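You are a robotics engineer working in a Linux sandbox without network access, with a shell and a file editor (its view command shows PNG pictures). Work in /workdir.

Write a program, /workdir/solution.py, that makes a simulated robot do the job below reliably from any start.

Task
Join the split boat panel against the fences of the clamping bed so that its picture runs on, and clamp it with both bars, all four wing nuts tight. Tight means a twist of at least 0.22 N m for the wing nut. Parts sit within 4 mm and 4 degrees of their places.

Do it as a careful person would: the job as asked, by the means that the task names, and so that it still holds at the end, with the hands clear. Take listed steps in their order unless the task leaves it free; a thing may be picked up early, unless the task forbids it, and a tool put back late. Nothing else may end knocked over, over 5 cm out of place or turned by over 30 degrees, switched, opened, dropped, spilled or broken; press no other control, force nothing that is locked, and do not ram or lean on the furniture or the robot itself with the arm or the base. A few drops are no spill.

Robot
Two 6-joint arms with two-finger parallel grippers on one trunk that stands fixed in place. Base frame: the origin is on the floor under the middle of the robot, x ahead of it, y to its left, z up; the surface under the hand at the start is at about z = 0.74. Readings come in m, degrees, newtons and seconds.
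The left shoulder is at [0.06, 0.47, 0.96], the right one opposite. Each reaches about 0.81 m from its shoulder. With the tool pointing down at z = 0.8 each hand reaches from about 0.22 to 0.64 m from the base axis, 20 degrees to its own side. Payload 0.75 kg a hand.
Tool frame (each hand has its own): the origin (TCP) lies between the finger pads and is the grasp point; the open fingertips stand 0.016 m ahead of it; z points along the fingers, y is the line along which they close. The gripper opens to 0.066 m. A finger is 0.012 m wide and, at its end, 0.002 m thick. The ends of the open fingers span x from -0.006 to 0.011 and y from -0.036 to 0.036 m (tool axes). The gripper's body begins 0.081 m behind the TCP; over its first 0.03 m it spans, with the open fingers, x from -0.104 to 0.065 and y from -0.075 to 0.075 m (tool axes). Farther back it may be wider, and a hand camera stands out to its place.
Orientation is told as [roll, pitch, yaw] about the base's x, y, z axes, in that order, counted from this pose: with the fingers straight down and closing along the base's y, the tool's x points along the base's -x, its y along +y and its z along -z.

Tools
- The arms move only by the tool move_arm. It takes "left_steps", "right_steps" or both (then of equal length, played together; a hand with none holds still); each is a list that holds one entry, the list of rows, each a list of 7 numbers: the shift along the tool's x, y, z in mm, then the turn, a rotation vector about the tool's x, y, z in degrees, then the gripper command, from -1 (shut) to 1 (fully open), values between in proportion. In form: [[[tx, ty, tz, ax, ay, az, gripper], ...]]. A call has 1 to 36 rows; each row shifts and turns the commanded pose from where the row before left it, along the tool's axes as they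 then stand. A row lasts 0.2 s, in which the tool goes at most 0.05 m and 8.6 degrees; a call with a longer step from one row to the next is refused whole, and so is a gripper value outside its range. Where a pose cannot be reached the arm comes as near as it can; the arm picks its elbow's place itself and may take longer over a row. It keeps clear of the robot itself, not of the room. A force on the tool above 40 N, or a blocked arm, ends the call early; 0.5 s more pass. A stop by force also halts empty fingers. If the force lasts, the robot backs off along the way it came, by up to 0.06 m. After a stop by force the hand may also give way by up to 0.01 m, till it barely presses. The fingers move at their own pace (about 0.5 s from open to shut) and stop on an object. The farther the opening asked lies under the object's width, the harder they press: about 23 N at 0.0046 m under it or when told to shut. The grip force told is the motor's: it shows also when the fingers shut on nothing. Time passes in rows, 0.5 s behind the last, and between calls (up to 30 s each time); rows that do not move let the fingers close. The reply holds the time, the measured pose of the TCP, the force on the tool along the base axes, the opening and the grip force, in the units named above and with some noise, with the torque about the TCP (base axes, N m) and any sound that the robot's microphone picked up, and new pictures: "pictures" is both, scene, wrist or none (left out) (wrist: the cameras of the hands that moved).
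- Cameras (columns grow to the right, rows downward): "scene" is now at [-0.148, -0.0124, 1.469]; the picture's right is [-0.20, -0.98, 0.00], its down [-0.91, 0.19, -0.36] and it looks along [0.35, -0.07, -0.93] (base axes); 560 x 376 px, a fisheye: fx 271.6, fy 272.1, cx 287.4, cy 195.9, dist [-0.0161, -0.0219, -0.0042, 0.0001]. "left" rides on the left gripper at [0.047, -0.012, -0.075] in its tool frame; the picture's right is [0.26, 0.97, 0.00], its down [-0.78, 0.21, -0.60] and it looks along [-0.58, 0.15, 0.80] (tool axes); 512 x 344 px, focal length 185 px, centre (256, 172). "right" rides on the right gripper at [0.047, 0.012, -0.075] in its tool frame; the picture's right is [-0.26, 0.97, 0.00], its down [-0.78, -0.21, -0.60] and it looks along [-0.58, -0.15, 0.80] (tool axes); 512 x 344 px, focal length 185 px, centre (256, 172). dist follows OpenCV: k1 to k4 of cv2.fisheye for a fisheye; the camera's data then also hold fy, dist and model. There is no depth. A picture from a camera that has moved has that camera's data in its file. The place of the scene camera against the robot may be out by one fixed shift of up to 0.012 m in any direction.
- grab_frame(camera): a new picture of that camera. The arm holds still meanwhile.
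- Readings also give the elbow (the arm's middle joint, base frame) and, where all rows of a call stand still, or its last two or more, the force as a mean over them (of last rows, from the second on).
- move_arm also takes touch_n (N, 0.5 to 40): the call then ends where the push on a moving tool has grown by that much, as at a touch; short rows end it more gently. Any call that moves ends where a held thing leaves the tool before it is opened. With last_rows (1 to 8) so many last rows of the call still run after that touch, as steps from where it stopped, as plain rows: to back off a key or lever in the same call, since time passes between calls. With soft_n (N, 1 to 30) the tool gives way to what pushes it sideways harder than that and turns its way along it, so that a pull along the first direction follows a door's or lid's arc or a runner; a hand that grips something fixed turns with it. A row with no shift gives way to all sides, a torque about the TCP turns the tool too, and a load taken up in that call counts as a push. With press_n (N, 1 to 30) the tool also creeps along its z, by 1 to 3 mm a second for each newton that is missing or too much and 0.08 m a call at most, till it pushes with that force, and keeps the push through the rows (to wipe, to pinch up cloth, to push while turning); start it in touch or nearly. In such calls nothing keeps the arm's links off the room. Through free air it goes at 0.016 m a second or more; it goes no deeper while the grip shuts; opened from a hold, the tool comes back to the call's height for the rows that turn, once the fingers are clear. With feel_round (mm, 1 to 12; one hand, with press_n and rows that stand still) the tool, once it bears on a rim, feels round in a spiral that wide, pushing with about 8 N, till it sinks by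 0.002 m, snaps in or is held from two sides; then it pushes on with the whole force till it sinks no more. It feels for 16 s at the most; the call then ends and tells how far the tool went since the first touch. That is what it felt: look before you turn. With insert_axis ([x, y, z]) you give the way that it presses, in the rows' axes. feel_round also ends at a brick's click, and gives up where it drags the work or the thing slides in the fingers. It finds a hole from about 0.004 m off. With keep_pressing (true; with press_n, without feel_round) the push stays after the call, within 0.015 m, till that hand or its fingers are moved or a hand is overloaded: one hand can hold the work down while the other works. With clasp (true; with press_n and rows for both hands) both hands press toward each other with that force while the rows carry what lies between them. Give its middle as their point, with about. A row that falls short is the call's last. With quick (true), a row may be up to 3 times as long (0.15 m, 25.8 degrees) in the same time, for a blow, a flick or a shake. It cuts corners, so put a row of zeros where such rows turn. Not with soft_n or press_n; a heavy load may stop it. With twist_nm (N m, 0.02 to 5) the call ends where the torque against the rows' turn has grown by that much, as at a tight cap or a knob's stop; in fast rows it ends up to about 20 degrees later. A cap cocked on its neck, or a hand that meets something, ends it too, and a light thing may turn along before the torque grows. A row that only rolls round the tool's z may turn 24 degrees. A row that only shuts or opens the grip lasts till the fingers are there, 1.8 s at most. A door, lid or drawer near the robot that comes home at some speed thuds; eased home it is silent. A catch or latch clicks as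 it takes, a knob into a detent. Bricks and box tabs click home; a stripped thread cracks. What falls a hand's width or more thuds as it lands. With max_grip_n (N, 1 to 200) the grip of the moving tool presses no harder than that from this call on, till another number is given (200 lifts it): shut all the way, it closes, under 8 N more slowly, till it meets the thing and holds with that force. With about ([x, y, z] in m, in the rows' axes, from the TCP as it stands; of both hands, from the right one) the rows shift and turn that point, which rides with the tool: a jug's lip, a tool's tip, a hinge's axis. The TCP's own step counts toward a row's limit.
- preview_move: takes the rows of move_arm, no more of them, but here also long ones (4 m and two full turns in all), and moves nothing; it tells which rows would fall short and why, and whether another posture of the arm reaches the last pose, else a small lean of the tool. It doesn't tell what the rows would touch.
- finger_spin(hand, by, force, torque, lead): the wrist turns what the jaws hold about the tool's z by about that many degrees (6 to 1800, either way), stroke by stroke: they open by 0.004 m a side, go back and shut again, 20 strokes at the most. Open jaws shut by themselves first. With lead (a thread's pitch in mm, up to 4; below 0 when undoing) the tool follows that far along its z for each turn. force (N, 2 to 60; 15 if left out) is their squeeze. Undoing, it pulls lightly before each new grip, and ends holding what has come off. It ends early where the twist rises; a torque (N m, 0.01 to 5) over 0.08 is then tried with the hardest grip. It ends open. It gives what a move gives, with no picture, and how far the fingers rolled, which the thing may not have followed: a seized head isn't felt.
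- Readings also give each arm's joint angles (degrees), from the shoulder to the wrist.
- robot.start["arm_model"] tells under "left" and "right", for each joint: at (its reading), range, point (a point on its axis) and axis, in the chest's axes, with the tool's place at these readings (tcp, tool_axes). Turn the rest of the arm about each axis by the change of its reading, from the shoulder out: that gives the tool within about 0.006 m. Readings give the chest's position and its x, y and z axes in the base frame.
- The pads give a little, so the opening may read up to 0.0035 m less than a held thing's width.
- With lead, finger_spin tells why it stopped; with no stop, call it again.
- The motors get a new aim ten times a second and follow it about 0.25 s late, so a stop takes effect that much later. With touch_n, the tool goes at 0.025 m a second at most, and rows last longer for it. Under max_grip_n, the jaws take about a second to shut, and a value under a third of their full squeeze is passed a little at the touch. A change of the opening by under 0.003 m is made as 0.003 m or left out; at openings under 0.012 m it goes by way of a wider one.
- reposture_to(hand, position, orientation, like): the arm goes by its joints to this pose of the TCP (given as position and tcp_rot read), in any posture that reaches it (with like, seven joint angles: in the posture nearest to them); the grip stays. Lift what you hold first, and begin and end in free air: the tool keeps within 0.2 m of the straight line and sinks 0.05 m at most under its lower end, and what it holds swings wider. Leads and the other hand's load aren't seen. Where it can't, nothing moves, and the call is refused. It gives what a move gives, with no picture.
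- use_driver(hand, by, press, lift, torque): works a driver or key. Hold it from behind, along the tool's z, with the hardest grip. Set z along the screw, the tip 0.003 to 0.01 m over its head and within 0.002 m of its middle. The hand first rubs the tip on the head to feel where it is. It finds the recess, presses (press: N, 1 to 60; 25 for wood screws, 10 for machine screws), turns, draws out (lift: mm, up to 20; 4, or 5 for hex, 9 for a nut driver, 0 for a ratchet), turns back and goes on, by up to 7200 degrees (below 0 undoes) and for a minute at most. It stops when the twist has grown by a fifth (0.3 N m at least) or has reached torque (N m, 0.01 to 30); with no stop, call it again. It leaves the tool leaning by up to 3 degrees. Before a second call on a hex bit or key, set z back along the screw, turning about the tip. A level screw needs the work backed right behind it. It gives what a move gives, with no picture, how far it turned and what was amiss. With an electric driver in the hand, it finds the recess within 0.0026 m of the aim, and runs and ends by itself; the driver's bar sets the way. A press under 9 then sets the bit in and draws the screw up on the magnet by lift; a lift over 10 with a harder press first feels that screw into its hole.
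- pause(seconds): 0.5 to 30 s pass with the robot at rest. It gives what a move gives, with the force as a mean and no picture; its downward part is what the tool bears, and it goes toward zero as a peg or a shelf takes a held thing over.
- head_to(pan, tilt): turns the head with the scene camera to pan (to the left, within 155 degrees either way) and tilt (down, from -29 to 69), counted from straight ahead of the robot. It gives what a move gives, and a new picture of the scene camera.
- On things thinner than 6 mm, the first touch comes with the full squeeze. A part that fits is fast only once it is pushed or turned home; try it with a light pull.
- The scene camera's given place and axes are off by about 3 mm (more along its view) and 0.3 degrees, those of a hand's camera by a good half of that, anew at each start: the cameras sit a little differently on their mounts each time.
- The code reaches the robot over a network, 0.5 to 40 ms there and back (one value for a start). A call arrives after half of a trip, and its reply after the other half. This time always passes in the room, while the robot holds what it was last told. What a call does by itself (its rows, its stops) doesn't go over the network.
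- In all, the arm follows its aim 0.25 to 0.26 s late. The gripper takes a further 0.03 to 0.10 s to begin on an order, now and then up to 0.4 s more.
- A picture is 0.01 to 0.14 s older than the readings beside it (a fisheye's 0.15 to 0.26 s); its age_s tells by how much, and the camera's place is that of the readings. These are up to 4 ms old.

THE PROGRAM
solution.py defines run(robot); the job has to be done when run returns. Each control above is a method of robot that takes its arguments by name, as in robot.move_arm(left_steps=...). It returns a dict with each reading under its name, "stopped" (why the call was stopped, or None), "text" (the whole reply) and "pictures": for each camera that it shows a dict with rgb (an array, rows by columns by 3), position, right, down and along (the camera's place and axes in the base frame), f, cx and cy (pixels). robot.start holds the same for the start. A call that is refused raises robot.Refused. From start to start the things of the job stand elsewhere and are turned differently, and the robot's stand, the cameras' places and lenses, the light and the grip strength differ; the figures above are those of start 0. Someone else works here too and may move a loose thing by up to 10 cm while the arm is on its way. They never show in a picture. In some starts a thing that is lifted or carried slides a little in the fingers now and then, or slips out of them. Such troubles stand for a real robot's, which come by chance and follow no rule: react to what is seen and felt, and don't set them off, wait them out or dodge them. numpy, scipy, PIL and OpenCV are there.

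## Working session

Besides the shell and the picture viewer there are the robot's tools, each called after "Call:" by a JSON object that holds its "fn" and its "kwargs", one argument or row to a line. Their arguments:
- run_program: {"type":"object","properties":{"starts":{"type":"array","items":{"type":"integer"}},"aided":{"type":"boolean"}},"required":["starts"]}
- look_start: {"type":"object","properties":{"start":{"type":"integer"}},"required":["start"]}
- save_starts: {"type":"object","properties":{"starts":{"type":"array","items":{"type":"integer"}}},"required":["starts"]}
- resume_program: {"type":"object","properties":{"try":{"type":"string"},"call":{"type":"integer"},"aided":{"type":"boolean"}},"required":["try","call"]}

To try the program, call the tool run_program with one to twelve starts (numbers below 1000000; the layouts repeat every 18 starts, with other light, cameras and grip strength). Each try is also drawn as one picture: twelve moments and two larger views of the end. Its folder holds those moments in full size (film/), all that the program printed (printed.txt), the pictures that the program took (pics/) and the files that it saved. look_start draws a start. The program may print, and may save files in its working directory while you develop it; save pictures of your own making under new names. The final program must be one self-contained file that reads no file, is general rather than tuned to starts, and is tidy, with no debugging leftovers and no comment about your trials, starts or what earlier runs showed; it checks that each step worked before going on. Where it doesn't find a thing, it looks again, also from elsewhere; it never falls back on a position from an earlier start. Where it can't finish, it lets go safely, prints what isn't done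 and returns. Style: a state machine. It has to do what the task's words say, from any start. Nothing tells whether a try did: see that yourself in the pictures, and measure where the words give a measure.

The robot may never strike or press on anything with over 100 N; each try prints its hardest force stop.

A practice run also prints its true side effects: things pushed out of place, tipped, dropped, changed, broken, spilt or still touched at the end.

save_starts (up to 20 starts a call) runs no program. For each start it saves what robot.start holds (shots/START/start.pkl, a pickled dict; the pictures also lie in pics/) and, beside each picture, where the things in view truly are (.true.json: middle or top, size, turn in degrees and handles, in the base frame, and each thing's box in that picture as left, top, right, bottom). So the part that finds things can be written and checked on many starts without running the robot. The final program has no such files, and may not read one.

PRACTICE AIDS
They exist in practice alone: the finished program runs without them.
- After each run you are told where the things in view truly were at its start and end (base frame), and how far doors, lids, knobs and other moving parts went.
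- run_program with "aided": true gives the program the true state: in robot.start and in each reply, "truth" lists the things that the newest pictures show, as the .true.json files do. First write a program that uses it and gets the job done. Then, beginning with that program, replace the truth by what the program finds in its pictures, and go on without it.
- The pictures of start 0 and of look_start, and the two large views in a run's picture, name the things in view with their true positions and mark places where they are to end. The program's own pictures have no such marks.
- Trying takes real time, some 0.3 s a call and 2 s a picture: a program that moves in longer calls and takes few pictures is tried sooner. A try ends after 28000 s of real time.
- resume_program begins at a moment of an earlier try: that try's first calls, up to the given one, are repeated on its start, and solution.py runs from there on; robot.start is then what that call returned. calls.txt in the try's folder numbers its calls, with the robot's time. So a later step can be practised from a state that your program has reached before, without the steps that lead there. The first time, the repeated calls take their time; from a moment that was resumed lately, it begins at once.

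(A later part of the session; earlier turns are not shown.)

```bash
cd /workdir; cat src/20_things.py src/30_vision.py
```

```text
# -------------------------------------------------------------------------------------- things
# The bed's frame lies under its middle, on the work board; x points away from the robot.
# Every loose thing has its frame at its middle, a wing nut at the middle of its bearing face.

TABLE_WOOD = (146, 107, 64)
BOARD_GREY = (112, 100, 84)
BED_WOOD, BED_SIDE = (180, 132, 85), (85, 58, 32)
DARK_WOOD, DARK_SIDE = (112, 76, 58), (48, 30, 20)
BAR_WOOD, HOLE_BLACK = (110, 89, 82), (22, 15, 12)
BLOCK_WOOD, BLOCK_SIDE = (185, 155, 105), (90, 72, 45)
STEEL = (105, 88, 72)
BRASS, BRASS_SIDE, BRASS_HOLE = (145, 108, 42), (108, 78, 28), (55, 40, 15)
SKY, SEA, HULL = (192, 147, 77), (86, 122, 156), (158, 90, 63)
SAIL_RED, SAIL_WHITE, LEAF = (187, 71, 50), (195, 190, 178), (120, 122, 62)
BORDER, CUT_FACE = (154, 74, 59), (82, 66, 38)

BOARD_DROP = 12          # the work board's thickness
BED_TOP, FENCE_TOP, STUD_TOP = 20, 27, 69
STUDS = [(55, 115), (55, -115), (-55, 115), (-55, -115)]
THICK = 20               # pieces and bars
BAR_WIDTH, BAR_LENGTH, HOLE_RADIUS = 26, 266, 4.8

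# The panel as it lies against the fences: the cuts' y at its near and far ends, and its picture.
PIECE_NAMES = ('sun piece', 'red sail piece', 'white sail piece', 'sprig piece')
CUTS = [(85, 85), (37.3, 51), (5.5, -3.5), (-44, -35.5), (-83, -83)]
PANEL_X = 1.2
PICTURE = [
    (SEA, [(-26, 86), (-21, 45), (-18.5, 35), (-26, 4), (-28, -3), (-33, -52), (-29, -86), (-96, -86), (-96, 86)]),
    (HULL, [(-25, 63), (-25, 43), (-30, 2), (-20, -41), (-15.5, -63), (-50, -38), (-50, 41)]),
    (SAIL_RED, [(-12, 59), (-14.5, 6.5), (59, 6)]),
    (SAIL_WHITE, [(-14.5, -3.5), (71, -3.5), (-5, -55.5)]),
    (SAIL_RED, ring(68, 63, 12.5)),
    (LEAF, [(86, -40), (86, -52), (44, -77), (36, -70), (38, -62), (68, -43)]),
    (BORDER, box(89.5, 93.5, -81, 83)), (BORDER, box(-93.5, -89.5, -81, 83)),
    (BORDER, box(-93, 93, 79, 83)), (BORDER, box(-93, 93, -81, -77)),
]


def paint_panel(grain=4):
    """A function that gives the picture's colour at points of the panel."""
    canvas = np.full((200 * grain, 200 * grain, 3), SKY, np.uint8)
    for colour, outline in PICTURE:
        corners = (np.array(outline, float)[:, ::-1] + 100) * grain - 0.5
        cv2.fillPoly(canvas, [np.round(corners * 16).astype(np.int32)], colour, shift=4)
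    return lambda x, y: canvas[((x + 100) * grain).astype(int), ((y + 100) * grain).astype(int)]


def make_piece(left, right, picture=paint_panel()):
    """The model of the strip between two cuts, and its place on the bed."""
    middle = (sum(left) + sum(right)) / 4
    outline = np.array([(-95, left[0]), (-95, right[0]), (95, right[1]), (95, left[1])]) - (0, middle)

    def paint(spots, colour):
        return np.where(spots[:, 2:] > 0, picture(spots[:, 0], spots[:, 1] + middle), colour)

    solid = Solid(slab(outline, -THICK / 2, THICK / 2), (165, 135, 80), CUT_FACE, paint=paint)
    lines = []
    for _, shape in PICTURE[:5]:
        for a, b in zip(shape, np.roll(shape, -1, 0)):
            line = np.linspace(a, b, 2 + int(np.linalg.norm(b - a))) - (0, middle)
            line = line[solid.gap(np.c_[line, np.zeros(len(line))] * MM) < -2 * MM]
            if len(line) > 1:
                lines.append((line[[0, -1]], THICK / 2, Z))
    return Model([solid], lines), shift(PANEL_X * MM, middle * MM, (BED_TOP + THICK / 2) * MM)


def make_bar():
    def paint(spots, colour):
        return np.where(np.hypot(np.abs(spots[:, :1]) - 115, spots[:, 1:2]) < HOLE_RADIUS, HOLE_BLACK, colour)

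    outline = box(-BAR_LENGTH / 2, BAR_LENGTH / 2, -BAR_WIDTH / 2, BAR_WIDTH / 2)
    rims = [(ring(x, 0, HOLE_RADIUS, 24)[np.arange(25) % 24], side * THICK / 2, side * Z)
            for x in (-115, 115) for side in (-1, 1)]
    return Model([Solid(slab(outline, -THICK / 2, THICK / 2), BAR_WOOD, DARK_SIDE, paint=paint)], rims,
                 cues=np.diag(np.float32([0.6, 1, 1])))


def make_nut():
    def paint(spots, colour):
        return np.where(np.hypot(spots[:, :1], spots[:, 1:2]) < 4, BRASS_HOLE, colour)

    wing = np.array([(8, 1.6), (13, 3.2), (21, 12.4), (21, 24), (14, 24), (7.4, 12)])
    solids = [Solid(slab(ring(0, 0, 9.3, 20), 0, 11), BRASS, BRASS_SIDE, smooth=True, paint=paint)]
    solids += [Solid(carry(turn(0, np.pi / 2), slab(wing * (side, 1), -2.1, 2.1)), BRASS, BRASS_SIDE)
               for side in (-1, 1)]
    rims = [(ring(0, 0, 4, 16)[np.arange(17) % 16], z, normal) for z, normal in ((0, -Z), (11, Z))]
    return Model(solids, rims, spacing=0.5, mesh=4, cues=np.diag(np.float32([0.3, 0.2, 1.3])))


def make_bed():
    solids = [Solid(slab(box(-110, 110, -135, 135), 0, BED_TOP), BED_WOOD, BED_SIDE),
              Solid(slab(box(-100, 96.4, 85.2, 97.2), BED_TOP, FENCE_TOP), DARK_WOOD, DARK_SIDE),
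              Solid(slab(box(96.4, 108.6, -104.4, 97.2), BED_TOP, FENCE_TOP), DARK_WOOD, DARK_SIDE)]
    solids += [Solid(slab(ring(x, y, 3.9, 12), BED_TOP, STUD_TOP), STEEL, STEEL, smooth=True) for x, y in STUDS]
    return Model(solids, spacing=2)


def make_board():
    solids = [Solid(slab(box(-180, 120, -400, 400), -BOARD_DROP, 0), BOARD_GREY, (55, 48, 40))]
    for x, y in itertools.product((-1, 1), repeat=2):
        solids += [Solid(slab(box(110.5 * x, 121 * x, 111.5 * y, 146.3 * y), 0, 7), BLOCK_WOOD, BLOCK_SIDE),
                   Solid(slab(box(86 * x, 110.5 * x, 135.5 * y, 146.3 * y), 0, 7), BLOCK_WOOD, BLOCK_SIDE)]
    return Model(solids, spacing=2)


def make_finger(side):
    """A finger in the tool's frame, with the gripper shut."""
    def section(x0, x1, y0, y1):
        return box(x0, x1, y0 * side, y1 * side)

    levels = [(15.5, section(-1, 9, 0, 2)), (-33, section(-21, 16, 4, 23)), (-43, section(-24, 18, 5, 24)),
              (-50, section(-22, 29, 6, 24)), (-58, section(-20, 29, 6, 24)), (-66, section(-18, 22, 7, 24))]
    return Model([Solid(slab(back, low, high, front)) for (high, front), (low, back) in zip(levels, levels[1:])])


def make_palm():
    """The rest of the hand in the tool's frame: rail, the two cameras and the wrist."""
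    return Model([Solid(slab(box(-27, 27, -72, 72), -108, -79)),
                  Solid(slab(box(27, 68, -24, 24), -98, -71)),
                  Solid(slab(box(-95, -27, -23, 23), -135, -96, box(-104, -60, -23, 23))),
                  Solid(slab(box(-30, 30, -30, 30), -220, -108))], spacing=50, mesh=12)


def make_surrounds():
    """The table, and room left for what stands on it behind the board and to its left."""
    return Model([*TABLE.solids,
                  Solid(slab(box(135, 420, -290, 330), -BOARD_DROP, 260, box(215, 420, -290, 330))),
                  Solid(slab(box(-120, 130, 447, 680), -BOARD_DROP, 130, box(-50, 80, 490, 620)))], spacing=500)


PIECES = {name: make_piece(*cuts) for name, cuts in zip(PIECE_NAMES, zip(CUTS, CUTS[1:]))}
BAR, NUT, BED, BOARD = make_bar(), make_nut(), make_bed(), make_board()
BENCH = Model(BED.solids + BOARD.solids, spacing=2)
FINGERS, PALM = {side: make_finger(side) for side in (-1, 1)}, make_palm()
NUT_MIDDLE = np.array([0, 0, 9.5]) * MM
FOREARM = Model([Solid(slab(box(-35, 35, -35, 35), 0, 300))], spacing=50, mesh=25)
TABLE = Model([Solid(slab(box(-900, 900, -900, 900), -99, -BOARD_DROP))], spacing=500)
SURROUNDS = make_surrounds()
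UNSEEN = Model([Solid(slab(box(-260, 220, -520, 520), 0, 75))], spacing=500)     # room for parts not yet found


# -------------------------------------------------------------------------------------- vision

TONE_DOUBT = np.array([0.4, 0.09, 0.06], np.float32)


class View:
    """A picture with its camera's pose.  `free` marks the pixels that the fingers leave free."""

    def __init__(self, picture):
        self.rgb = np.asarray(picture['rgb'])
        self.pose = frame([picture['right'], picture['down'], picture['along']], picture['position'])
        self.focal = np.array([picture['f'], picture.get('fy', picture['f'])])
        self.centre = np.array([picture['cx'], picture['cy']])
        self.fisheye = picture.get('dist')
        self.free = np.ones(self.rgb.shape[:2], bool)
        self.tint = np.zeros(3, np.float32)

    def pixels(self, local):
        """Where points given in the camera's frame show."""
        flat = local[..., :2] / np.maximum(local[..., 2:], 1e-3)
        if self.fisheye is not None:
            radius = np.linalg.norm(flat, axis=-1, keepdims=True) + 1e-9
            angle = np.arctan(radius)
            flat = flat / radius * angle * np.polyval(np.r_[np.flip(self.fisheye), 1], angle ** 2)
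        return flat * self.focal + self.centre

    def project(self, points):
        return self.pixels(carry(inverse(self.pose), points))

    def rays(self, pixels):
        flat = (pixels.reshape(-1, 2) - self.centre) / self.focal
        return unit(np.c_[flat, np.ones(len(flat))]) @ self.pose[:3, :3].T

    def shows(self, pixels):
        height, width = self.free.shape
        column, row = np.moveaxis(np.clip(pixels, -1, width).astype(int), -1, 0)
        inside = (column > 0) & (column < width - 1) & (row > 0) & (row < height - 1)
        return inside & self.free[row * inside, column * inside]

    def blurred(self, blur):
        return cv2.GaussianBlur(self.rgb.astype(np.float32), (0, 0), blur)

    def sample(self, pixels, blur):
        """The colours at a table of pixels."""
        where = np.clip(pixels - 0.5, -9, 999).astype(np.float32)
        return cv2.remap(self.blurred(blur), where[..., 0], where[..., 1], cv2.INTER_LINEAR)

    def tones(self, pixels, blur=0.6):
        """The tones at a table of pixels, without the picture's own light and colour cast."""
        return tone(self.sample(pixels, blur)) - self.tint


def tone(colours):
    """Brightness, redness and yellowness, on a scale on which light and colour cast only add.

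    The yellowness is nil for grey and for plain wood, high for brass and low for the dark bars.
    """
    logs = np.log(colours + 14.0)
    return logs @ np.array([[1 / 3, 1.2, -1.66], [1 / 3, -1.2, 2.66], [1 / 3, 0, -1]], logs.dtype)


@dataclass
class Edges:
    """Points on a model's edges, and the lines in one picture on which they were seen."""
    points: np.ndarray
    pixels: np.ndarray
    normals: np.ndarray
    quality: np.ndarray

    def misfit(self, view, relative):
        """Each point's distance in pixels from its line, and how that changes with the model's pose."""
        local = carry(relative, self.points)
        error = np.sum((view.pixels(local) - self.pixels) * self.normals, 1)
        pull = np.c_[self.normals, -np.sum(self.normals * local[:, :2], 1) / local[:, 2]]
        pull = pull * (view.focal[0] / local[:, 2:]) @ relative[:3, :3]
        return error, np.c_[pull, np.cross(self.points, pull)]


def find_edges(view, model, pose, others, scale, reach=6):
    """Look for a model's edges within reach * scale pixels of where they should show.

    The colours across each edge are worked out from the models and slid along the picture's.
    """
    origin = view.pose[:3, 3]
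    points = carry(pose, model.points)
    sight = points - origin
    facing = np.einsum('nkj,nj->nk', model.faces, unit(sight) @ pose[:3, :3]) < 0
    pixels = view.project(points)
    along = view.project(points + model.tangents @ pose[:3, :3].T * model.steps[:, None]) - pixels
    wanted = facing.any(1) & ~(model.smooth & facing.all(1)) & (sight @ view.pose[:3, 2] > 0.02)
    wanted &= view.shows(pixels) & (model.ranks < np.linalg.norm(along, axis=1) / (2.5 * scale))
    placed = [(model, pose), *others]
    kept = np.flatnonzero(wanted)
    kept = kept[cast(placed, origin, unit(sight[kept]))[0] > np.linalg.norm(sight[kept], axis=1) - 1.5 * MM]
    along = unit(along[kept])
    normals = along[:, ::-1] * (-1, 1)

    def across(count):
        steps = (np.arange(count) - (count - 1) / 2) * 0.5 * scale
        return pixels[kept, None] + steps[:, None] * normals[:, None]

    clear = view.shows(across(14)[:, [0, -1]]).all(1)
    kept, along, normals = kept[clear], along[clear], normals[clear]
    if not len(kept):
        return Edges(np.zeros((0, 3)), np.zeros((0, 2)), np.zeros((0, 2)), np.zeros(0))
    drawn = cast(placed, origin, view.rays(across(20)))[1].reshape(len(kept), 20, 3)
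    drawn = np.diff(tone(cv2.GaussianBlur(drawn, (7, 1), 1.5)) @ model.cues, axis=1)[:, 2:-2]
    line = across(16 + 4 * reach)
    blur = 0.55 * scale
    seen = sum(view.sample(line + k * scale * along[:, None], blur) for k in (-1, 0, 1)) / 3
    seen = np.lib.stride_tricks.sliding_window_view(np.diff(tone(seen) @ model.cues, axis=1), 15, axis=1)
    window = np.hanning(19)[2:-2]
    strength = np.einsum('nkc,nkc,k->n', drawn, drawn, window)
    match = np.einsum('nkc,nsck,k->ns', drawn, seen, window)
    match /= np.sqrt((strength[:, None] + 1e-3) * (np.einsum('nsck,nsck,k->ns', seen, seen, window) + 1e-3))
    slides = np.arange(-2 * reach, 2 * reach + 1)
    best = np.clip((match - 0.15 * (slides / (2 * reach)) ** 2).argmax(1), 1, 4 * reach - 1)
    before, peak, after = (match[np.arange(len(kept)), best + k] for k in (-1, 0, 1))
    slide = slides[best] + np.clip(0.5 * (before - after) / np.minimum(before - 2 * peak + after, -1e-6), -1, 1)
    plain = strength > 2e-3
    return Edges(model.points[kept][plain], (pixels[kept] + normals * (0.5 * scale * slide)[:, None])[plain],
                 normals[plain], np.clip((peak[plain] - 0.45) / 0.35, 0, 1))


@dataclass
class Fit:
    """A fitted pose, the share and number of edge points that bear it out, and its information."""
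    pose: np.ndarray
    share: float
    count: float
    information: np.ndarray
    worth: float = 0.0


def belief(millimetres, degrees, pose=ORIGIN):
    """The information in a guess, from its doubt along and about the axes of a frame in which it has that pose."""
    lever = np.cross(pose[:3, 3], pose[:3, :3].T).T
    motion = np.block([[pose[:3, :3], lever], [np.zeros((3, 3)), pose[:3, :3]]])
    weighted = motion / np.r_[np.ones(3) * millimetres * MM, np.ones(3) * degrees * DEG][:, None]
    return weighted.T @ weighted


def fit_pose(views, model, guess, prior, others=(), scales=(2, 1, 1)):
    """Fit a model's pose to pictures, from a guess and the belief in it."""
    pose = guess
    for number, scale in enumerate(scales):
        reach = 6 if number < len(scales) - 1 else 3
        found = [(view, find_edges(view, model, pose, others, scale, reach)) for view in views]
        quality = np.concatenate([edges.quality for _, edges in found])
        for tolerance in np.array([4, 3, 2, 1.5, 1, 0.7, 0.7]) * scale:
            parts = [edges.misfit(view, inverse(view.pose) @ pose) for view, edges in found]
            error, slope = (np.concatenate(part) for part in zip(*parts))
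            weight = quality / (1 + (error / tolerance) ** 2) ** 2
            information = slope.T @ (slope * weight[:, None]) / (1.5 * scale) ** 2
            pull = slope.T @ (error * weight) / (1.5 * scale) ** 2 + prior @ to_six(inverse(guess) @ pose)
            pose = pose @ to_pose(-np.linalg.solve(information + prior, pull))
    count = np.sum(quality * (np.abs(error) < 1.2 * scales[-1]))
    return Fit(pose, count / max(len(error), 1), count, information)
```

```bash
cd /workdir; cat src/32_search.py src/34_find.py
```

```text
class Chart:
    """A level plane as pictures show it from above, in cells laid out along a frame's x and y."""

    def __init__(self, views, plane, reach, cell):
        self.plane, self.cell = plane, cell
        self.spots = np.stack(np.meshgrid(*(np.arange(-r, r, cell) for r in reach), [0], indexing='ij'), -1)[:, :, 0]
        self.points = carry(plane, self.spots)
        self.tones = np.zeros(self.points.shape, np.float32)
        self.best = np.zeros(self.points.shape[:2])
        for view in views:
            sight = self.points - view.pose[:3, 3]
            pixels = view.project(self.points)
            worth = -sight[..., 2] / np.sum(sight ** 2, -1) * view.shows(pixels) * (sight @ view.pose[:3, 2] > 0.02)
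            better = worth > self.best
            self.best[better] = worth[better]
            self.tones[better] = view.tones(pixels)[better]

    def unlike(self, tones):
        """How little each cell looks like a colour, from 0 to 1."""
        doubt = TONE_DOUBT + np.linalg.norm(tones[..., 1:], axis=-1, keepdims=True) * np.array([0, 0.12, 0.15])
        distance = np.sum(((self.tones - tones) / doubt) ** 2, -1)
        return (distance / (distance + 4)).astype(np.float32)

    def match(self, model, stance, ground, yaws, count):
        """The best places of a model against the costs of what else may lie there: (score, pose)."""
        half = int(np.linalg.norm(carry(stance, model.corners)[:, :2], axis=1).max() / self.cell) + 1
        steps = np.arange(-half, half + 1) * self.cell
        below = np.stack(np.meshgrid(steps, steps, [-9.0], indexing='ij'), -1).reshape(-1, 3)
        _, colours, which = cast([(model, stance)], 9 * Z, unit(below))
        kinds, kind = np.unique(colours.round(), axis=0, return_inverse=True)
        kind = np.where(which < 0, -1, kind.ravel()).reshape(len(steps), -1)
        area = np.sum(kind >= 0)
        layers = [((kind == k).astype(np.float32) / area, np.where(self.best > 0, ground - self.unlike(tone(colour)), -0.4))
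                  for k, colour in enumerate(kinds) if np.sum(kind == k) > 0.02 * area]
        scores = []
        for yaw in yaws:
            turning = cv2.getRotationMatrix2D((half, half), yaw / DEG, 1)
            scores.append(sum(cv2.filter2D(gain, -1, cv2.warpAffine(shape, turning, shape.shape))
                              for shape, gain in layers))
        scores, found = np.array(scores), []
        for _ in range(count):
            k, i, j = np.unravel_index(scores.argmax(), scores.shape)
            found.append((scores[k, i, j], self.plane @ level(*self.spots[i, j], yaws[k])))
            near = np.linalg.norm(self.spots - self.spots[i, j], axis=-1) < 0.45 * half * self.cell
            scores[np.abs(wrap(yaws - yaws[k]))[:, None, None] < np.where(near, 40 * DEG, 0)] = -1
        return found


SEARCHED = (0.33, 0.6)      # how far from the bed's middle things are looked for
SCATTER = np.r_[np.eye(3), -np.eye(3)] * 12 * MM


def brassiness(tones):
    """How much tones look like brass, from 0 to 1."""
    bright, red, yellow = np.moveaxis(tones, -1, 0)
    glare = np.maximum(bright - 4.9, 0)
    return np.clip((yellow + 0.1 * glare - 0.08) / 0.12, 0, 1) * np.clip((red + 0.5 * glare + 0.02) / 0.06, 0, 1)


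class Patch:
    """A small window of a picture, square to the line of sight to a point: where it shows brass."""
    CELL, HALF = 2 * MM, 18

    def __init__(self, view, point, others):
        self.eye = view.pose[:3, 3]
        sight = unit(point - self.eye)
        across = unit(np.cross(sight, view.pose[:3, 1]))
        self.axes = np.array([across, np.cross(sight, across)])
        self.grid = np.stack(np.meshgrid(*[np.arange(-self.HALF, self.HALF + 1)] * 2, indexing='ij'), -1)
        points = point + self.grid @ self.axes * self.CELL
        pixels = view.project(points)
        depth, behind, _ = cast(others, self.eye, unit(points - self.eye).reshape(-1, 3))
        vague = (brassiness(tone(behind)) > 0.5) | (depth < np.linalg.norm(point - self.eye) - 25 * MM)
        self.shown = view.shows(pixels) & ~vague.reshape(pixels.shape[:2])
        self.brass = brassiness(view.tones(pixels)) * self.shown
        self.point = point

    def blob(self):
        """Keep the blob nearest the middle; the point of the window at its centre."""
        count, labels = cv2.connectedComponents(cv2.dilate(np.uint8(self.brass > 0.5), np.ones((2, 2), np.uint8)))
        nearness = np.bincount(labels.ravel(), (self.brass * np.exp(-np.sum(self.grid ** 2, -1) / 100)).ravel())
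        self.brass = self.brass * (labels == 1 + nearness[1:].argmax()) if count > 1 else self.brass
        return self.point + np.tensordot(self.brass, self.grid) / (self.brass.sum() + 1e-6) @ self.axes * self.CELL

    def overlap(self, points):
        """For each cloud of points, the intersection over union of its outline with the brass."""
        size = 2 * self.HALF + 1
        cells = np.clip(np.round((points - self.point) @ self.axes.T / self.CELL).astype(int) + self.HALF, 0, size - 1)
        drawn = np.zeros((len(points), size, size), bool)
        drawn[np.arange(len(points))[:, None], cells[..., 0], cells[..., 1]] = True
        both = np.tensordot(drawn, self.brass)
        return both / (np.sum(drawn & self.shown, (1, 2)) + self.brass.sum() - both + 1e-6)


@functools.cache
def nut_attitudes():
    """Attitudes of a nut about its middle, spread evenly, and a cloud of points inside it in each."""
    grid = np.stack(np.meshgrid(*(np.arange(a, b, 1.4 * MM) for a, b in zip(NUT.low, NUT.high))), -1).reshape(-1, 3)
    gaps = NUT.gap(grid)
    cloud = grid[(gaps < -0.6 * MM) & (gaps > -2 * MM)] - NUT_MIDDLE
    poses = [turn(2, yaw) @ turn(0, tilt * DEG) @ turn(2, spin * DEG)
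             for tilt in range(0, 181, 18) for spin in range(0, 180, 18)
             for yaw in np.linspace(0, 2 * np.pi, 1 + int(20 * np.sin(tilt * DEG)), endpoint=False)]
    return np.array(poses), np.array([carry(pose, cloud) for pose in poses], np.float32)


def facing_views(views, points, most=3):
    """The nearest pictures that show most of these points, newest first among equals."""
    def shown(view):
        ahead = (points - view.pose[:3, 3]) @ view.pose[:3, 2] > 0.02
        return np.mean(view.shows(view.project(points)) & ahead)

    worth = [shown(view) ** 3 / np.linalg.norm(view.pose[:3, 3] - points.mean(0)) for view in views]
    return [views[k] for k in np.argsort(worth)[::-1][:most] if worth[k] > 0.4]


def from_above(placed, points):
    """The height and the colour of what lies topmost at each point; the table where nothing does."""
    depth, colours, _ = cast(placed, 50 * Z, unit(points.reshape(-1, 3) - 50 * Z))
    heights = 50 + unit(points.reshape(-1, 3) - 50 * Z)[:, 2] * depth
    return np.maximum(heights, -BOARD_DROP * MM).reshape(points.shape[:-1]), colours.reshape(points.shape)


def unrest(model, pose, others):
    """How far a thing at that pose would float in the air or stick in the others."""
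    points = np.r_[model.skin, model.skin * 0.2 + (model.low + model.high) * 0.4]
    return abs(clearance(carry(pose, points), [*others, (TABLE, ORIGIN)]))


def nut_spots(views, others):
    """Points at which the pictures show a blob of brass, the most likely first."""
    spots = []
    for view in views:
        chart = Chart([view], shift(z=6 * MM), SEARCHED, 2.5 * MM)
        brass = np.float32(brassiness(chart.tones) * (chart.best > 0))
        score = cv2.GaussianBlur(brass, (0, 0), 3.5) - cv2.blur(brass, (31, 31))
        peaks = (score == cv2.dilate(score, np.ones((13, 13), np.uint8))) & (score > 0.15)
        for point, worth in zip(chart.points[peaks], score[peaks] * chart.best[peaks]):
            _, behind, _ = cast(others, view.pose[:3, 3], unit(point - view.pose[:3, 3] + SCATTER))
            if brassiness(tone(behind)).mean() < 0.3 and SURROUNDS.gap(point + 20 * MM * Z) > -10 * MM:
                spots.append((worth, point))
    found = []
    for _, point in sorted(spots, key=lambda spot: -spot[0]):
        if all(np.linalg.norm(point - other) > 25 * MM for other in found):
            found.append(point)
    return found


def fit_nut(views, point, others):
    """The best fit of a nut that lies near a point, whatever its attitude; None if no picture shows it."""
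    views = facing_views(views, point + SCATTER)
    if not views:
        return None
    for _ in range(2):
        patches = [Patch(view, point, others) for view in views]
        matrix = np.diag([0.01, 0.01, 0.05])
        target = matrix @ np.r_[point[:2], from_above(others, point)[0] + 10 * MM]
        for patch in patches:
            middle = patch.blob()
            across = patch.axes.T @ patch.axes * min(1, patch.brass.sum() / 60)
            matrix, target = matrix + across, target + across @ middle
        point = np.linalg.solve(matrix, target)
    attitudes, clouds = nut_attitudes()
    scores = np.mean([patch.overlap(clouds + np.float32(point)) for patch in patches], 0)
    fits = []
    while len(fits) < 5 and scores.max() > 0.25:
        k = scores.argmax()
        scores[np.sum(attitudes[:, :3, :3] * attitudes[k, :3, :3], (1, 2)) > 2.7] = 0
        fit = fit_pose(views, NUT, shift(*point) @ attitudes[k] @ shift(*-NUT_MIDDLE),
                       belief(4, 14), others, (1.4, 1, 1))
        cloud = carry(fit.pose, clouds[0] + NUT_MIDDLE)
        likeness = np.mean([patch.overlap(cloud[None]) for patch in patches])
        fit.worth = fit.share + likeness - unrest(NUT, fit.pose, others) / (30 * MM)
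        fits.append(fit)
    return max(fits, key=lambda fit: fit.worth, default=None)


def rested(model, place, stance, others):
    """The poses in which a long thing would come to rest if it were let down at a level place."""
    corners = carry(stance, model.corners)
    spots = np.c_[every(*np.linspace(corners.min(0), corners.max(0), 9).T[:2]).T, np.zeros(81)]
    heights = from_above(others, carry(place, spots))[0]
    planes = [linprog((0, middle, 1), -(spots + Z), -heights, bounds=(None, None)).x for middle in (-6 * MM, 6 * MM)]
    return [place @ shift(z=height - place[2, 3]) @ turn(1, -np.arctan(along)) @ turn(0, np.arctan(across))
            @ shift(z=-corners[:, 2].min()) @ stance for along, across, height in np.unique(np.round(planes, 3), axis=0)]


def fit_long(views, model, others, faces):
    """Fits of a piece or a bar where it may lie, rolled about its length by one of these angles."""
    chart = Chart(views, shift(z=17 * MM), SEARCHED, 3 * MM)
    colours = BOARD_GREY, TABLE_WOOD, from_above(others, chart.points)[1]
    ground = np.min([chart.unlike(tone(np.float32(colour))) for colour in colours], 0).clip(0, 0.8)
    ground[SURROUNDS.gap(chart.points) < -20 * MM] = 0
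    yaws = np.arange(0, 180 if model is BAR else 360, 6) * DEG
    fits = []
    for stance in turn(0, np.array(faces) * DEG):
        for likeness, place in chart.match(model, stance, ground, yaws, 5):
            for guess in rested(model, place, stance, others) if likeness > -0.05 else ():
                near = facing_views(views, carry(guess, model.skin[::20]), 4)
                if near:
                    fit = fit_pose(near, model, guess, belief(8, (8, 3, 5)), others, (3, 2, 1, 1))
                    fit.worth = fit.share + likeness - unrest(model, fit.pose, others) / (30 * MM)
                    fits.append(fit)
    return fits
```

```bash
cd /workdir; cat src/40_arm.py
```

```text
# ---------------------------------------------------------------------------------------- arms

DOWN = turn(1, np.pi)
SLACK = np.array([0.12, 1.05, 0.3, 0.1, 0.12, 0.08]) * DEG     # half of each joint's dead band
OFFSET_DOUBT = np.array([1.2, 0.7, 0.7, 2.5, 2.5, 3.0]) * DEG
MOUNT_DOUBT = np.r_[[2 * MM] * 3, [0.15 * DEG] * 3]
FULL_OPENING = 0.066


class Trouble(Exception):
    """A step did not go as planned."""


def aim(point, azimuth, lean, roll=0.0):
    """The tool at a point, its fingers leaning from straight down toward an azimuth."""
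    return level(*point, azimuth) @ turn(1, np.pi - lean) @ turn(2, roll)


class Linkage:
    """The kinematics of one arm, taken from the robot's own description."""

    def __init__(self, start, side):
        model = start['arm_model'][side]
        points, axes, at = np.array(model['point']), np.array(model['axis']), np.array(model['at']) * DEG
        used = [0, 1, 3, 4, 5, 6]
        self.low, self.high = np.array(model['range'])[used].T * DEG
        self.low[2], self.low[4] = 22 * DEG, 9 * DEG
        self.sense = np.sign(axes[0, 2])
        self.shoulder = points[1] + start['chest position']
        upper = points[3] - points[1]
        self.upper, self.fore = np.linalg.norm(upper), np.linalg.norm(points[5] - points[3])
        self.hand = np.linalg.norm(model['tcp'] - points[5])
        self.crank = np.arctan2(upper @ np.cross(axes[1], Z), upper[2]) - at[1]

    def elbow(self, q):
        upper = level(*self.shoulder, self.sense * q[0]) @ turn(1, q[1] + self.crank)
        return upper @ shift(z=self.upper) @ turn(1, q[2] - self.crank)

    def forward(self, q):
        wrist = self.elbow(q) @ shift(z=self.fore) @ turn(2, self.sense * q[3]) @ turn(1, q[4])
        return wrist @ turn(2, self.sense * q[5]) @ shift(z=self.hand)

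    def backward(self, pose):
        """The joint angles of a pose or of a table of poses, elbow up; NaN out of reach."""
        wrist = pose[..., :3, 3] - pose[..., :3, 2] * self.hand - self.shoulder
        cosine = (np.sum(wrist ** 2, -1) - self.upper ** 2 - self.fore ** 2) / (2 * self.upper * self.fore)
        bend, azimuth = np.arccos(np.where(np.abs(cosine) < 1, cosine, np.nan)), heading(wrist)
        slope = np.arctan2(np.hypot(wrist[..., 0], wrist[..., 1]), wrist[..., 2]) \
            - np.arctan2(self.fore * np.sin(bend), self.upper + self.fore * cosine)
        rest = turn(1, -slope - bend) @ turn(2, -azimuth) @ pose
        return np.stack([self.sense * azimuth, slope - self.crank, bend + self.crank,
                         self.sense * heading(rest[..., 2]), np.arccos(np.clip(rest[..., 2, 2], -1, 1)),
                         self.sense * np.arctan2(rest[..., 2, 1], -rest[..., 2, 0])], -1)


class Arm:
    """One arm.  Poses are true ones: the readings mended by the calibration."""

    def __init__(self, robot, side):
        self.robot, self.side = robot, side
        self.linkage = Linkage(robot.start, side)
        self.base, self.offsets, self.mount = np.eye(4), np.zeros(6), np.zeros(6)
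        self.take(robot.start)
        self.camera = inverse(self.read) @ View(robot.start['pictures'][side]).pose
        self.opening, self.load, self.tint = FULL_OPENING, None, np.zeros(3)
        self.restart()

    def take(self, reply):
        side = self.side
        self.read = shift(*reply[side + '_position'])
        self.read[:3, :3] = Rotation.from_euler('xyz', reply[side + '_tcp_rot'], degrees=True).as_matrix()
        self.read = self.read @ DOWN
        self.q = np.array(reply[side + '_joint angles'])[[0, 1, 3, 4, 5, 6]] * DEG
        self.width, self.squeeze = reply[side + '_width'], reply[side + '_finger_force']
        self.force, self.moment = (np.array(reply[side + name]) for name in ('_contact_force', '_moment'))
        exact = self.linkage.backward(self.read)
        if np.abs(exact - self.q).max() < 1 * DEG:
            self.q = exact

    def restart(self):
        """The command begins anew from where the arm is."""
        self.command, self.slack, self.bias = self.q.copy(), np.zeros(6), np.zeros(6)

    def mend(self, q, offsets):
        return self.linkage.forward(q + offsets) @ inverse(self.linkage.forward(q))

    @property
    def pose(self):
        return self.base @ self.mend(self.q, self.offsets) @ self.read

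    @property
    def shoulder(self):
        return carry(self.base, self.linkage.shoulder)

    def reach(self, pose):
        """The joint readings at which the tool has a pose, and how far they keep inside their ranges."""
        q = wrap(self.linkage.backward(inverse(self.base) @ pose) - self.offsets)
        return q, np.nan_to_num(np.minimum(q - self.linkage.low, self.linkage.high - q).min(-1), nan=-1)

    def joints(self, pose, margin=3 * DEG):
        q, spare = self.reach(pose)
        return q if spare > margin else None

    def strain(self, poses):
        """How awkward each pose is for the arm; infinite where it is out of reach."""
        q, spare = self.reach(poses)
        cost = (lean_of(poses) / (45 * DEG)) ** 2 + 0.3 * (q[..., 3] / (60 * DEG)) ** 2 + 0.1 * (q[..., 5] / np.pi) ** 2
        cost += (np.maximum(55 * DEG - q[..., 2], 0) / (25 * DEG)) ** 2 + np.maximum(1 - spare / (15 * DEG), 0) ** 2
        return np.where(spare > 5 * DEG, cost, np.inf)

    def tool(self, q):
        return self.base @ self.linkage.forward(q + self.offsets)

    def eye(self, pose):
        """The hand camera's pose when the tool has that one."""
        return pose @ self.camera @ to_pose(self.mount)

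    def parts(self, q, opening=None):
        """The arm's far end as a list of (model, pose)."""
        tool, half = self.tool(q), (self.width if opening is None else opening) / 2
        return [*((model, tool @ shift(y=side * half)) for side, model in FINGERS.items()),
                (PALM, tool), (FOREARM, self.base @ self.linkage.elbow(q + self.offsets))]

    def room(self, q, obstacles, opening=None, load=None):
        """The clearance of the arm and of a load, (model, pose in the tool), at those joint angles."""
        parts = self.parts(q, opening) + ([(load[0], self.tool(q) @ load[1])] if load else [])
        return clearance(np.concatenate([carry(pose, model.skin) for model, pose in parts]), obstacles)

    def line(self, goal, start=None, step=10 * MM):
        """Joint angles along the straight way to a pose."""
        start = self.pose if start is None else start
        distance, angle = apart(start, goal)
        count = int(max(distance / step, angle / (5 * DEG))) + 1
        way = []
        for part in np.arange(1, count + 1) / count:
            pose = blend(start, goal, part)
            pose[:3, 3] = start[:3, 3] + (goal[:3, 3] - start[:3, 3]) * part
            way.append(self.joints(pose, margin=0.0))
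        if any(q is None for q in way) or np.abs(np.diff(way, axis=0)).max(initial=0) > 45 * DEG:
            raise Trouble(f'the {self.side} arm cannot go that way')
        return way

    def pace(self, way, speed, spin):
        """Spread a way of joint angles over rows."""
        way = [self.q, *way]
        fine = [self.q]
        for a, b in zip(way, way[1:]):
            count = int(np.abs(b - a).max() / (2 * DEG)) + 1
            fine += [a + (b - a) * part for part in np.arange(1, count + 1) / count]
        poses = [self.linkage.forward(q) for q in fine]
        rows = np.cumsum([0] + [np.max(np.divide(apart(a, b), (speed, spin))) + 1e-9
                                for a, b in zip(poses, poses[1:])])
        times = np.linspace(0, rows[-1], int(rows[-1]) + 2)[1:]
        return np.transpose([np.interp(times, rows, column) for column in np.transpose(fine)])

    def play(self, way, speed=35 * MM, spin=7 * DEG, rest=0, touching=False, **options):
        """Follow a way of joint angles, taking up each joint's dead band where it turns round."""
        began, expected, commands = self.q, self.q.copy(), [self.command]
        for q in self.pace(way, speed, spin):
            moves = np.abs(q - expected) > 0.04 * DEG
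            expected = np.where(moves, q, expected)
            self.slack = np.where(moves, np.sign(q - commands[-1] + self.bias + self.slack) * SLACK, self.slack)
            commands.append(expected + self.bias + self.slack)
        reply = self.send(commands + commands[-1:] * rest, **options)
        if not touching and not reply['stopped']:
            lead = self.command - self.q
            moved = np.abs(self.q - began) > 1 * DEG
            self.bias = np.where(moved, lead - self.slack, np.clip(self.bias, lead - SLACK, lead + SLACK))
            self.slack = lead - self.bias
        return reply

    def send(self, commands, **options):
        """Play commanded joint angles as rows."""
        grip = float(np.clip(2 * self.opening / FULL_OPENING - 1, -1, 1))
        rows, poses = [], [self.linkage.forward(q) for q in commands]
        for a, b in zip(poses, poses[1:]):
            step = to_six(inverse(a) @ b)
            turning = np.linalg.norm(step[3:]) / (8.5 * DEG)
            if np.linalg.norm(step[:5]) < 1e-6:
                step[:5], turning = 0, abs(step[5]) / (23.5 * DEG)
            count = int(max(np.linalg.norm(step[:3]) / 0.049, turning)) + 1
            for k in range(count):
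                part = to_pose(np.r_[0, 0, 0, step[3:] * k / count])[:3, :3].T @ step[:3]
                rows.append([*(part / count / MM).tolist(), *(step[3:] / count / DEG).tolist(), grip])
        for first in range(0, len(rows), 36):
            reply = self.robot.move_arm(**{self.side + '_steps': [rows[first:first + 36]]}, **options)
            self.take(reply)
            if reply['stopped']:
                self.restart()
                return reply
        self.command = commands[-1]
        return reply

    def slide(self, goal, speed=20 * MM, **options):
        return self.play(self.line(goal), speed, **options)

    def settle(self, goal, within=0.6 * MM, tries=5):
        """Creep up to a pose until the readings agree with it."""
        for _ in range(tries):
            distance, angle = apart(self.pose, goal)
            if distance < within and angle < 0.8 * DEG:
                return
            self.slide(goal, 8 * MM, rest=1)

    def finely(self, goal, point):
        """Joint angles that put a point of the tool where a pose has it, with the shoulder kept still."""
        def error(change):
            tool = self.tool(self.q + np.insert(change, 1, 0))
            return np.r_[carry(tool, point) - carry(goal, point), to_six(inverse(goal) @ tool)[3:] * 0.02]

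        near = self.joints(goal, margin=-1.0)
        change = least_squares(error, np.delete(near - self.q, 1), method='lm').x
        return self.q + np.insert(change, 1, 0)

    def nudge(self, goal, point, within=0.3 * MM, tries=4):
        """Mend a small error of a point's place; the shoulder is the joint that sticks most."""
        for _ in range(tries):
            error = carry(self.pose, point) - carry(goal, point)
            if np.linalg.norm(error * (1, 1, 0.4)) < within:
                return
            self.slack[1] = 0
            self.play([self.finely(goal, point)], 4 * MM, rest=1)

    def grip(self, opening, rest=4, **options):
        self.opening = opening
        return self.send([self.command] * (1 + rest), **options)

    def look(self):
        view = View(self.robot.grab_frame(camera=self.side)['pictures'][self.side])
        view.read, view.q = view.pose, self.q
        view.pose = self.base @ self.camera_pose(view, self.offsets, self.mount)
        covered = np.zeros(view.free.shape, np.uint8)
        for model, pose in self.parts(self.q)[:2]:
            for solid in model.solids:
                outline = np.clip(view.project(carry(pose, solid.corners)), -9999, 9999).astype(np.int32)
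                cv2.fillConvexPoly(covered, cv2.convexHull(outline), 1)
        view.free = cv2.dilate(covered, np.ones((7, 7), np.uint8)) == 0
        return view

    def camera_pose(self, view, offsets, mount):
        return self.mend(view.q, offsets) @ view.read @ to_pose(mount)
```

```bash
cd /workdir; cat src/50_cell.py; cat dev/rec.py dev/ex.py dev/ed.py dev/build.sh dev/g1.py; cat solution.py
```

```text
# ----------------------------------------------------------------------------- moving and seeing

TABLE_HEIGHT = 0.74


@dataclass(eq=False)
class Thing:
    """A loose part.  `pose` is None while its place is not known; `grip` is its pose in the hand."""
    name: str
    model: Model
    pose: np.ndarray = None
    grip: np.ndarray = None


class Cell:
    """The two arms and what is known of the bench: moves that keep clear, looks and calibration."""

    def __init__(self, robot):
        self.robot = robot
        self.arms = [Arm(robot, 'left'), Arm(robot, 'right')]
        self.things = []
        self.set_base(shift(-0.6, 0, -TABLE_HEIGHT - BOARD_DROP * MM))

    def set_base(self, pose):
        for arm in self.arms:
            arm.base = pose

    def other(self, arm):
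        return self.arms[arm is self.arms[0]]

    def nearest_arm(self, point):
        return min(self.arms, key=lambda arm: np.linalg.norm(arm.shoulder - point))

    def placed(self, *but):
        """The bench and the things whose places are known, as (model, pose)."""
        for arm in self.arms:
            if arm.load:
                arm.load.pose = arm.pose @ arm.load.grip
        return [(BENCH, ORIGIN)] + [(thing.model, thing.pose) for thing in self.things
                                    if thing.pose is not None and thing not in but]

    def obstacles(self, arm, *but):
        other = self.other(arm)
        return self.placed(arm.load, *but) + [(SURROUNDS, ORIGIN)] + other.parts(other.q)

    def route(self, arm, goal):
        """A clear way to joint angles, as a list of joint angles; None if none is found."""
        obstacles, load = self.obstacles(arm), arm.load and (arm.load.model, arm.load.grip)
        ends = [(arm.tool(q), arm.room(q, obstacles, load=load)) for q in (arm.q, goal)]

        def clear(a, b):
            for q in np.linspace(a, b, 2 + int(np.abs((b - a) * (3, 3, 2, 1, 1, 0.6)).max() / (5 * DEG))):
                needed = min(room - 2 * MM + 0.3 * apart(arm.tool(q), end)[0] for end, room in ends)
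                if arm.room(q, obstacles, load=load) < min(needed, 25 * MM):
                    return False
            return True

        def raised(q, angle):
            return np.minimum(q + np.array([0, -1, 0.3, 0, 0.4, 0]) * angle * DEG, arm.linkage.high - 2 * DEG)

        for first, second in ((0, 0), (8, 8), (16, 16), (25, 25), (0, 16), (16, 0), (40, 40)):
            way = [arm.q, raised(arm.q, first), raised(goal, second), goal]
            if all(clear(a, b) for a, b in zip(way, way[1:])):
                return way[1:]
        return None

    def travel(self, arm, goal, rest=1):
        way = self.route(arm, goal)
        if way is None:
            raise Trouble(f'no clear way for the {arm.side} arm')
        if arm.play(way, rest=rest)['stopped'] or apart(arm.pose, arm.tool(goal))[0] > 30 * MM:
            raise Trouble(f'the {arm.side} arm was held up on its way')

    def park(self, arm):
        goal = arm.joints(arm.base @ aim(arm.linkage.shoulder + (0.3, 0, 0.08), 0, 0))
        if np.abs(goal - arm.q).max() > 5 * DEG:
            self.travel(arm, goal)

    def viewpoints(self, arm, point, distances, leans=(0, 15, 30, 45, 60), row=70):
        """Joint angles from which the hand camera sees a point over the fingertips."""
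        ray = unit(arm.camera[:3, :3] @ (0, (row - 172) / 185, 1))
        outward = heading(point - arm.shoulder)
        found = []
        for distance, lean, roll in itertools.product(distances, leans, range(-180, 180, 30)):
            for azimuth in (0, -50, 50) if lean else (0,):
                pose = aim(point, outward + azimuth * DEG, lean * DEG, (roll + azimuth) * DEG)
                found.append(arm.joints(pose @ shift(*(-ray * distance - arm.camera[:3, 3])), 6 * DEG))
        return [q for q in found if q is not None]

    def look_from(self, arm, viewpoints, room=20 * MM):
        """Take a picture from the first of these places that can be reached."""
        obstacles, load = self.obstacles(arm), arm.load and (arm.load.model, arm.load.grip)
        for q in viewpoints:
            if arm.room(q, obstacles, load=load) > room and self.route(arm, q):
                self.travel(arm, q, rest=2)
                return self.look(arm)
        raise Trouble(f'the {arm.side} camera has no place to look from')

    def look(self, arm):
        """A picture, with its light and colour cast judged from the bench."""
        view = arm.look()
        pixels = np.stack(np.meshgrid(np.arange(4, 512, 8.0), np.arange(4, 344, 8.0)), -1)
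        _, colours, which = cast(self.placed(), view.pose[:3, 3], view.rays(pixels))
        bare = (which == 0) & view.shows(pixels).ravel()
        if bare.sum() > 60:
            arm.tint = np.median(tone(view.sample(pixels, 2.0)).reshape(-1, 3)[bare] - tone(colours[bare]), 0)
        view.tint = arm.tint
        return view

    def find_bench(self):
        """The bench's rough place, from the scene camera."""
        for pan, tilt in ((0, 45), (25, 55), (-25, 35)):
            view = View(self.robot.head_to(pan=pan, tilt=tilt)['pictures']['scene'])
            chart = Chart([view], shift(0.5, 0, TABLE_HEIGHT + 22 * MM), (0.45, 0.8), 6 * MM)
            table = chart.unlike(tone(np.array(TABLE_WOOD, float)))
            score, pose = chart.match(BENCH, np.eye(4), table, np.arange(-30, 31, 3) * DEG, 1)[0]
            if score > 0.33:
                self.set_base(shift(z=10 * MM) @ inverse(pose))
                return
        raise Trouble('the clamping bed is not to be seen')

    def calibrate(self, count=9):
        """Find the bench's place and the errors of the arms' readings from pictures of the bench."""
        sightings = []
        for arm in self.arms:
            self.park(self.other(arm))
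            obstacles = self.obstacles(arm) + [(UNSEEN, ORIGIN)]
            free = np.array([q for q in self.viewpoints(arm, np.zeros(3), (0.25, 0.33))
                             if unit(arm.eye(arm.tool(q))[:3, 3])[2] > 0.68 and arm.room(q, obstacles) > 28 * MM])
            chosen = [min(free, key=lambda q: arm.eye(arm.tool(q))[2, 2])]
            while len(chosen) < count:
                spread = np.linalg.norm((free[:, None] - chosen) * (4, 3, 2, 1.5, 1.5, 0.6), axis=2).min(1)
                chosen.append(free[spread.argmax()])
            for q in chosen[:1] + sorted(chosen[1:], key=lambda q: q[5]):
                view = self.look_from(arm, [q])
                fit = fit_pose([view], BENCH, ORIGIN, belief(30, 5), scales=(7, 5, 3, 2, 1, 1))
                print(arm.side, q / DEG, round(fit.share, 2), round(fit.count), to_six(fit.pose) * 1e3)
                if fit.share > 0.35:
                    sightings.append((arm, view, inverse(view.pose) @ fit.pose, fit.information))
                    self.adjust(sightings)
        misfits = self.adjust(sightings)
        print('misfits', misfits)
        return sightings

    def adjust(self, sightings):
        """The least-squares calibration.  Returns each sighting's misfit, in its own doubt."""
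        floor = np.diag(np.r_[[0.2 * MM] * 3, [0.04 * DEG] * 3] ** 2)
        weights = [np.linalg.inv(np.linalg.cholesky(np.linalg.inv(information + np.eye(6)) + floor))
                   for *_, information in sightings]
        doubt = np.r_[OFFSET_DOUBT, MOUNT_DOUBT, OFFSET_DOUBT, MOUNT_DOUBT, 0.03, 0.03, 0.005, 0.008, 0.008, 0.1]
        known = np.r_[np.ravel([(arm.offsets, arm.mount) for arm in self.arms]), to_six(inverse(self.arms[0].base))]
        prior = np.r_[np.zeros(24), known[24:26], TABLE_HEIGHT + BOARD_DROP * MM, 0, 0, known[29]]

        def misfits(values):
            values = prior + values * doubt
            errors = []
            for (arm, view, seen, _), weight in zip(sightings, weights):
                offsets, mount = values[:24].reshape(2, 2, 6)[self.arms.index(arm)]
                expected = inverse(arm.camera_pose(view, offsets, mount)) @ to_pose(values[24:])
                errors.append(weight @ to_six(inverse(seen) @ expected))
            return np.array(errors)

        def robust(values):
            errors = misfits(values)
            return np.r_[(errors / (1 + np.mean(errors ** 2, 1, keepdims=True) / 4) ** 0.25).ravel(), values]

        best = least_squares(robust, (known - prior) / doubt, method='lm', ftol=1e-4).x
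        values = prior + best * doubt
        for arm, (offsets, mount) in zip(self.arms, values[:24].reshape(2, 2, 6)):
            arm.offsets, arm.mount = offsets, mount
        self.set_base(inverse(to_pose(values[24:])))
        return np.sqrt(np.mean(misfits(best) ** 2, 1))


"dev-only: records everything that passes between the program and the robot"
import pickle, cv2, numpy as np, sys, contextlib, traceback, time
class Rec:
    def __init__(s,robot):
        s._r=robot; s.start=robot.start; s.Refused=robot.Refused; s.log=[]; s.tag=''; s.n=0
    def __getattr__(s,name):
        f=getattr(s._r,name)
        def g(**kw):
            r=f(**kw); s.n+=1; s.log.append((s.tag,name,kw,r))
            if 'time_s' in r: s.t=r['time_s']
            return r
        return g
@contextlib.contextmanager
def recorded(robot):
    r=Rec(robot); r.extra={}; old=sys.stdout; sys.stdout=open('out.txt','w',buffering=1); t=time.time()
    try: yield r
    except Exception: traceback.print_exc(file=sys.stdout)
    finally:
        print('real',round(time.time()-t),'cpu',round(time.process_time()))
        sys.stdout=old; pickle.dump((r.start,r.log,r.extra),open('log.pkl','wb'))
def things(rep,name):
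    t=rep['truth']; t=t['things'] if isinstance(t,dict) else t
    return [x for x in t if x['name']==name]
def precal(c,run):
    "dev shortcut: reuse the calibration of an earlier run of the same start"
    k=pickle.load(open('/workdir/runs/%s/log.pkl'%run,'rb'))[2]; c.set_base(k['base'])
    for a,(o,m) in zip(c.arms,k['arms']): a.offsets,a.mount=o,m
import copyreg, io
class _P(pickle.Pickler):
    def persistent_id(s,o):
        import sol
        if isinstance(o,Rec): return 'robot'
        for k,m in models().items():
            if o is m: return k
def models():
    import sol
    return dict(NUT=sol.NUT,BAR=sol.BAR,BENCH=sol.BENCH,SURROUNDS=sol.SURROUNDS,**{n:m for n,(m,_) in sol.PIECES.items()})
class _U(pickle.Unpickler):
    def persistent_load(s,k): return s.robot if k=='robot' else models()[k]
def save(o,robot,name):
    with open(name+'.ck','wb') as f: _P(f).dump(o)
    print('CHECKPOINT',name,'call',robot.n)
def load(robot,path):
    with open(path,'rb') as f: u=_U(f); u.robot=robot; return u.load()
from dbg import *
from rec import *
class Ex:
    def __init__(s,robot,c,nut): s.robot,s.c,s.nut=robot,c,nut; s.R=c.arms[1]
    def say(s,tag,r=None):
        R=s.R; n=R.pose@s.nut.grip
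        print(tag,'nut',(n[:3,3]-[-.055,-.115,.069])/MM,'roll',round(R.q[5]/DEG),'lead',(R.command-R.q-R.bias)/DEG,'Fz',R.force[2],'Mz',R.moment[2],'w',R.width,r and r['stopped'] or '',r and [l for l in r['text'].split('\n') if not l.startswith(('left_','right_','right j','chest','head p','time_s'))] or '')
    def shot(s,tag=''):
        r=s.robot.grab_frame(camera='right'); t=[(x['centre'],x['yaw'],x['tilt']) for x in things(r,'wing nut') if abs(x['centre'][1]+.06)<.1]; print('   ',tag,'TRUTH',t); return t
def sub(p,*pairs):
    p='/workdir/src/'+p; s=open(p).read()
    for a,b in pairs:
        assert s.count(a)==1,(p,s.count(a),a); s=s.replace(a,b)
    open(p,'w').write(s)
def cut(p,a,b,new):
    p='/workdir/src/'+p; s=open(p).read(); i=s.index(a); j=s.index(b,i) if b else len(s)
    open(p,'w').write(s[:i]+new+s[j:])
#!/bin/sh
cat /workdir/src/*.py > /workdir/dev/sol.py
from dbg import *
import json
ims=[]
for s in range(18):
    st=pickle.load(open(f'/workdir/shots/{s}/start.pkl','rb')); v=View(st['pictures']['scene'])
    t=json.load(open(glob.glob(f'/workdir/shots/{s}/pics/*scene.true.json')[0] if glob.glob(f'/workdir/shots/{s}/pics/*scene.true.json') else glob.glob(f'/workdir/shots/{s}/*scene.true.json')[0])); t=t['things'] if isinstance(t,dict) else t
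    bed=[x['centre'] for x in t if x['name']=='clamping bed']
    t0=time.time(); c=Chart([v],shift(.5,0,.762),(.45,.8),.006)
    f=c.match(BENCH,np.eye(4),c.unlike(tone(np.array(TABLE_WOOD,float))),np.arange(-30,31,3)*DEG,2)
    T=level(*bed[0][:2],.752,0) if bed else None
    info=''
    if bed:
        L=carry(inverse(T),c.points); mt=(abs(L[...,0]+.21)<.02)&(abs(L[...,1])<.35)&(c.best>0)
        L=carry(inverse(T),c.points); m=(abs(L[...,0])<.09)&(abs(L[...,1])<.08); m2=(abs(L[...,0]+.03)<.14)&(abs(L[...,1])>.15)&(abs(L[...,1])<.39)
        info=(np.median(c.tones[mt],0)-tone(np.array(TABLE_WOOD,float)),np.median(c.tones[m],0)-tone(np.array(BED_WOOD,float)),np.median(c.tones[m2],0)-tone(np.array(BOARD_GREY,float)))
    print(s,[(round(float(a),2),np.round((p[:2,3]-(bed[0][:2] if bed else 0))/MM),round(heading(p[:3,0])/DEG)) for a,p in f][:2],round(time.time()-t0,1),*info)
    ims.append(np.ascontiguousarray(v.sample(v.project(c.points),.5).astype(np.uint8)[::-1,::-1,::-1]))
cv2.imwrite('/workdir/v/a.png',mont(ims,6,1))
import sys; sys.path.insert(0,'/workdir/dev')
from ex import *
def run(robot):
  with recorded(robot) as robot:
    c,nut,H=load(robot,'/workdir/runs/012_start2/hover.ck'); L,R=c.arms; e=Ex(robot,c,nut); say,shot=e.say,e.shot
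    nut.grip[0,3]=.0034; P=nut.grip[:3,3]
    N=H@nut.grip; N[:3,3]=[-.055+.0006,-.115+.0009,.069]
    def at(dx,dy,dz,yaw=0,tilt=0): return shift(dx*MM,dy*MM,dz*MM)@shift(*N[:3,3])@turn(2,yaw*DEG)@turn(2,45*DEG)@turn(1,-tilt*DEG)@turn(2,-45*DEG)@shift(*-N[:3,3])@N@inverse(nut.grip)
    for dx,dy,t in ((0,0,0),(1.1,1.1,0),(1.6,1.6,0),(2.2,2.2,0),(0,0,6),(0,0,10),(0,0,15)):
        print('=====',dx,dy,t)
        R.slide(at(dx,dy,5,0,t),rest=1); R.settle(at(dx,dy,5,0,t),1.5*MM,2); R.nudge(at(dx,dy,3,0,t),P); say('over')
        for dz in (1,-1,-3): R.play([R.finely(at(dx,dy,dz,0,t),P)],4*MM,rest=1,touching=True)
        say('down'); shot()
        for a in (10,25,50):
            R.play([R.finely(at(dx,dy,-3,-a,t),P)],4*MM,rest=1,touching=True); say(f'turn {a}')
        shot()
        R.play([R.finely(at(dx,dy,3,-50,t),P)],4*MM,rest=1,touching=True); say('pull')
        for a in (25,0,-25):
            R.play([R.finely(at(dx,dy,3,-a,t),P)],4*MM,rest=1,touching=True); say(f'undo {a}')
        if (R.pose@nut.grip)[2,3]<.070: print('stuck'); shot(); break
```

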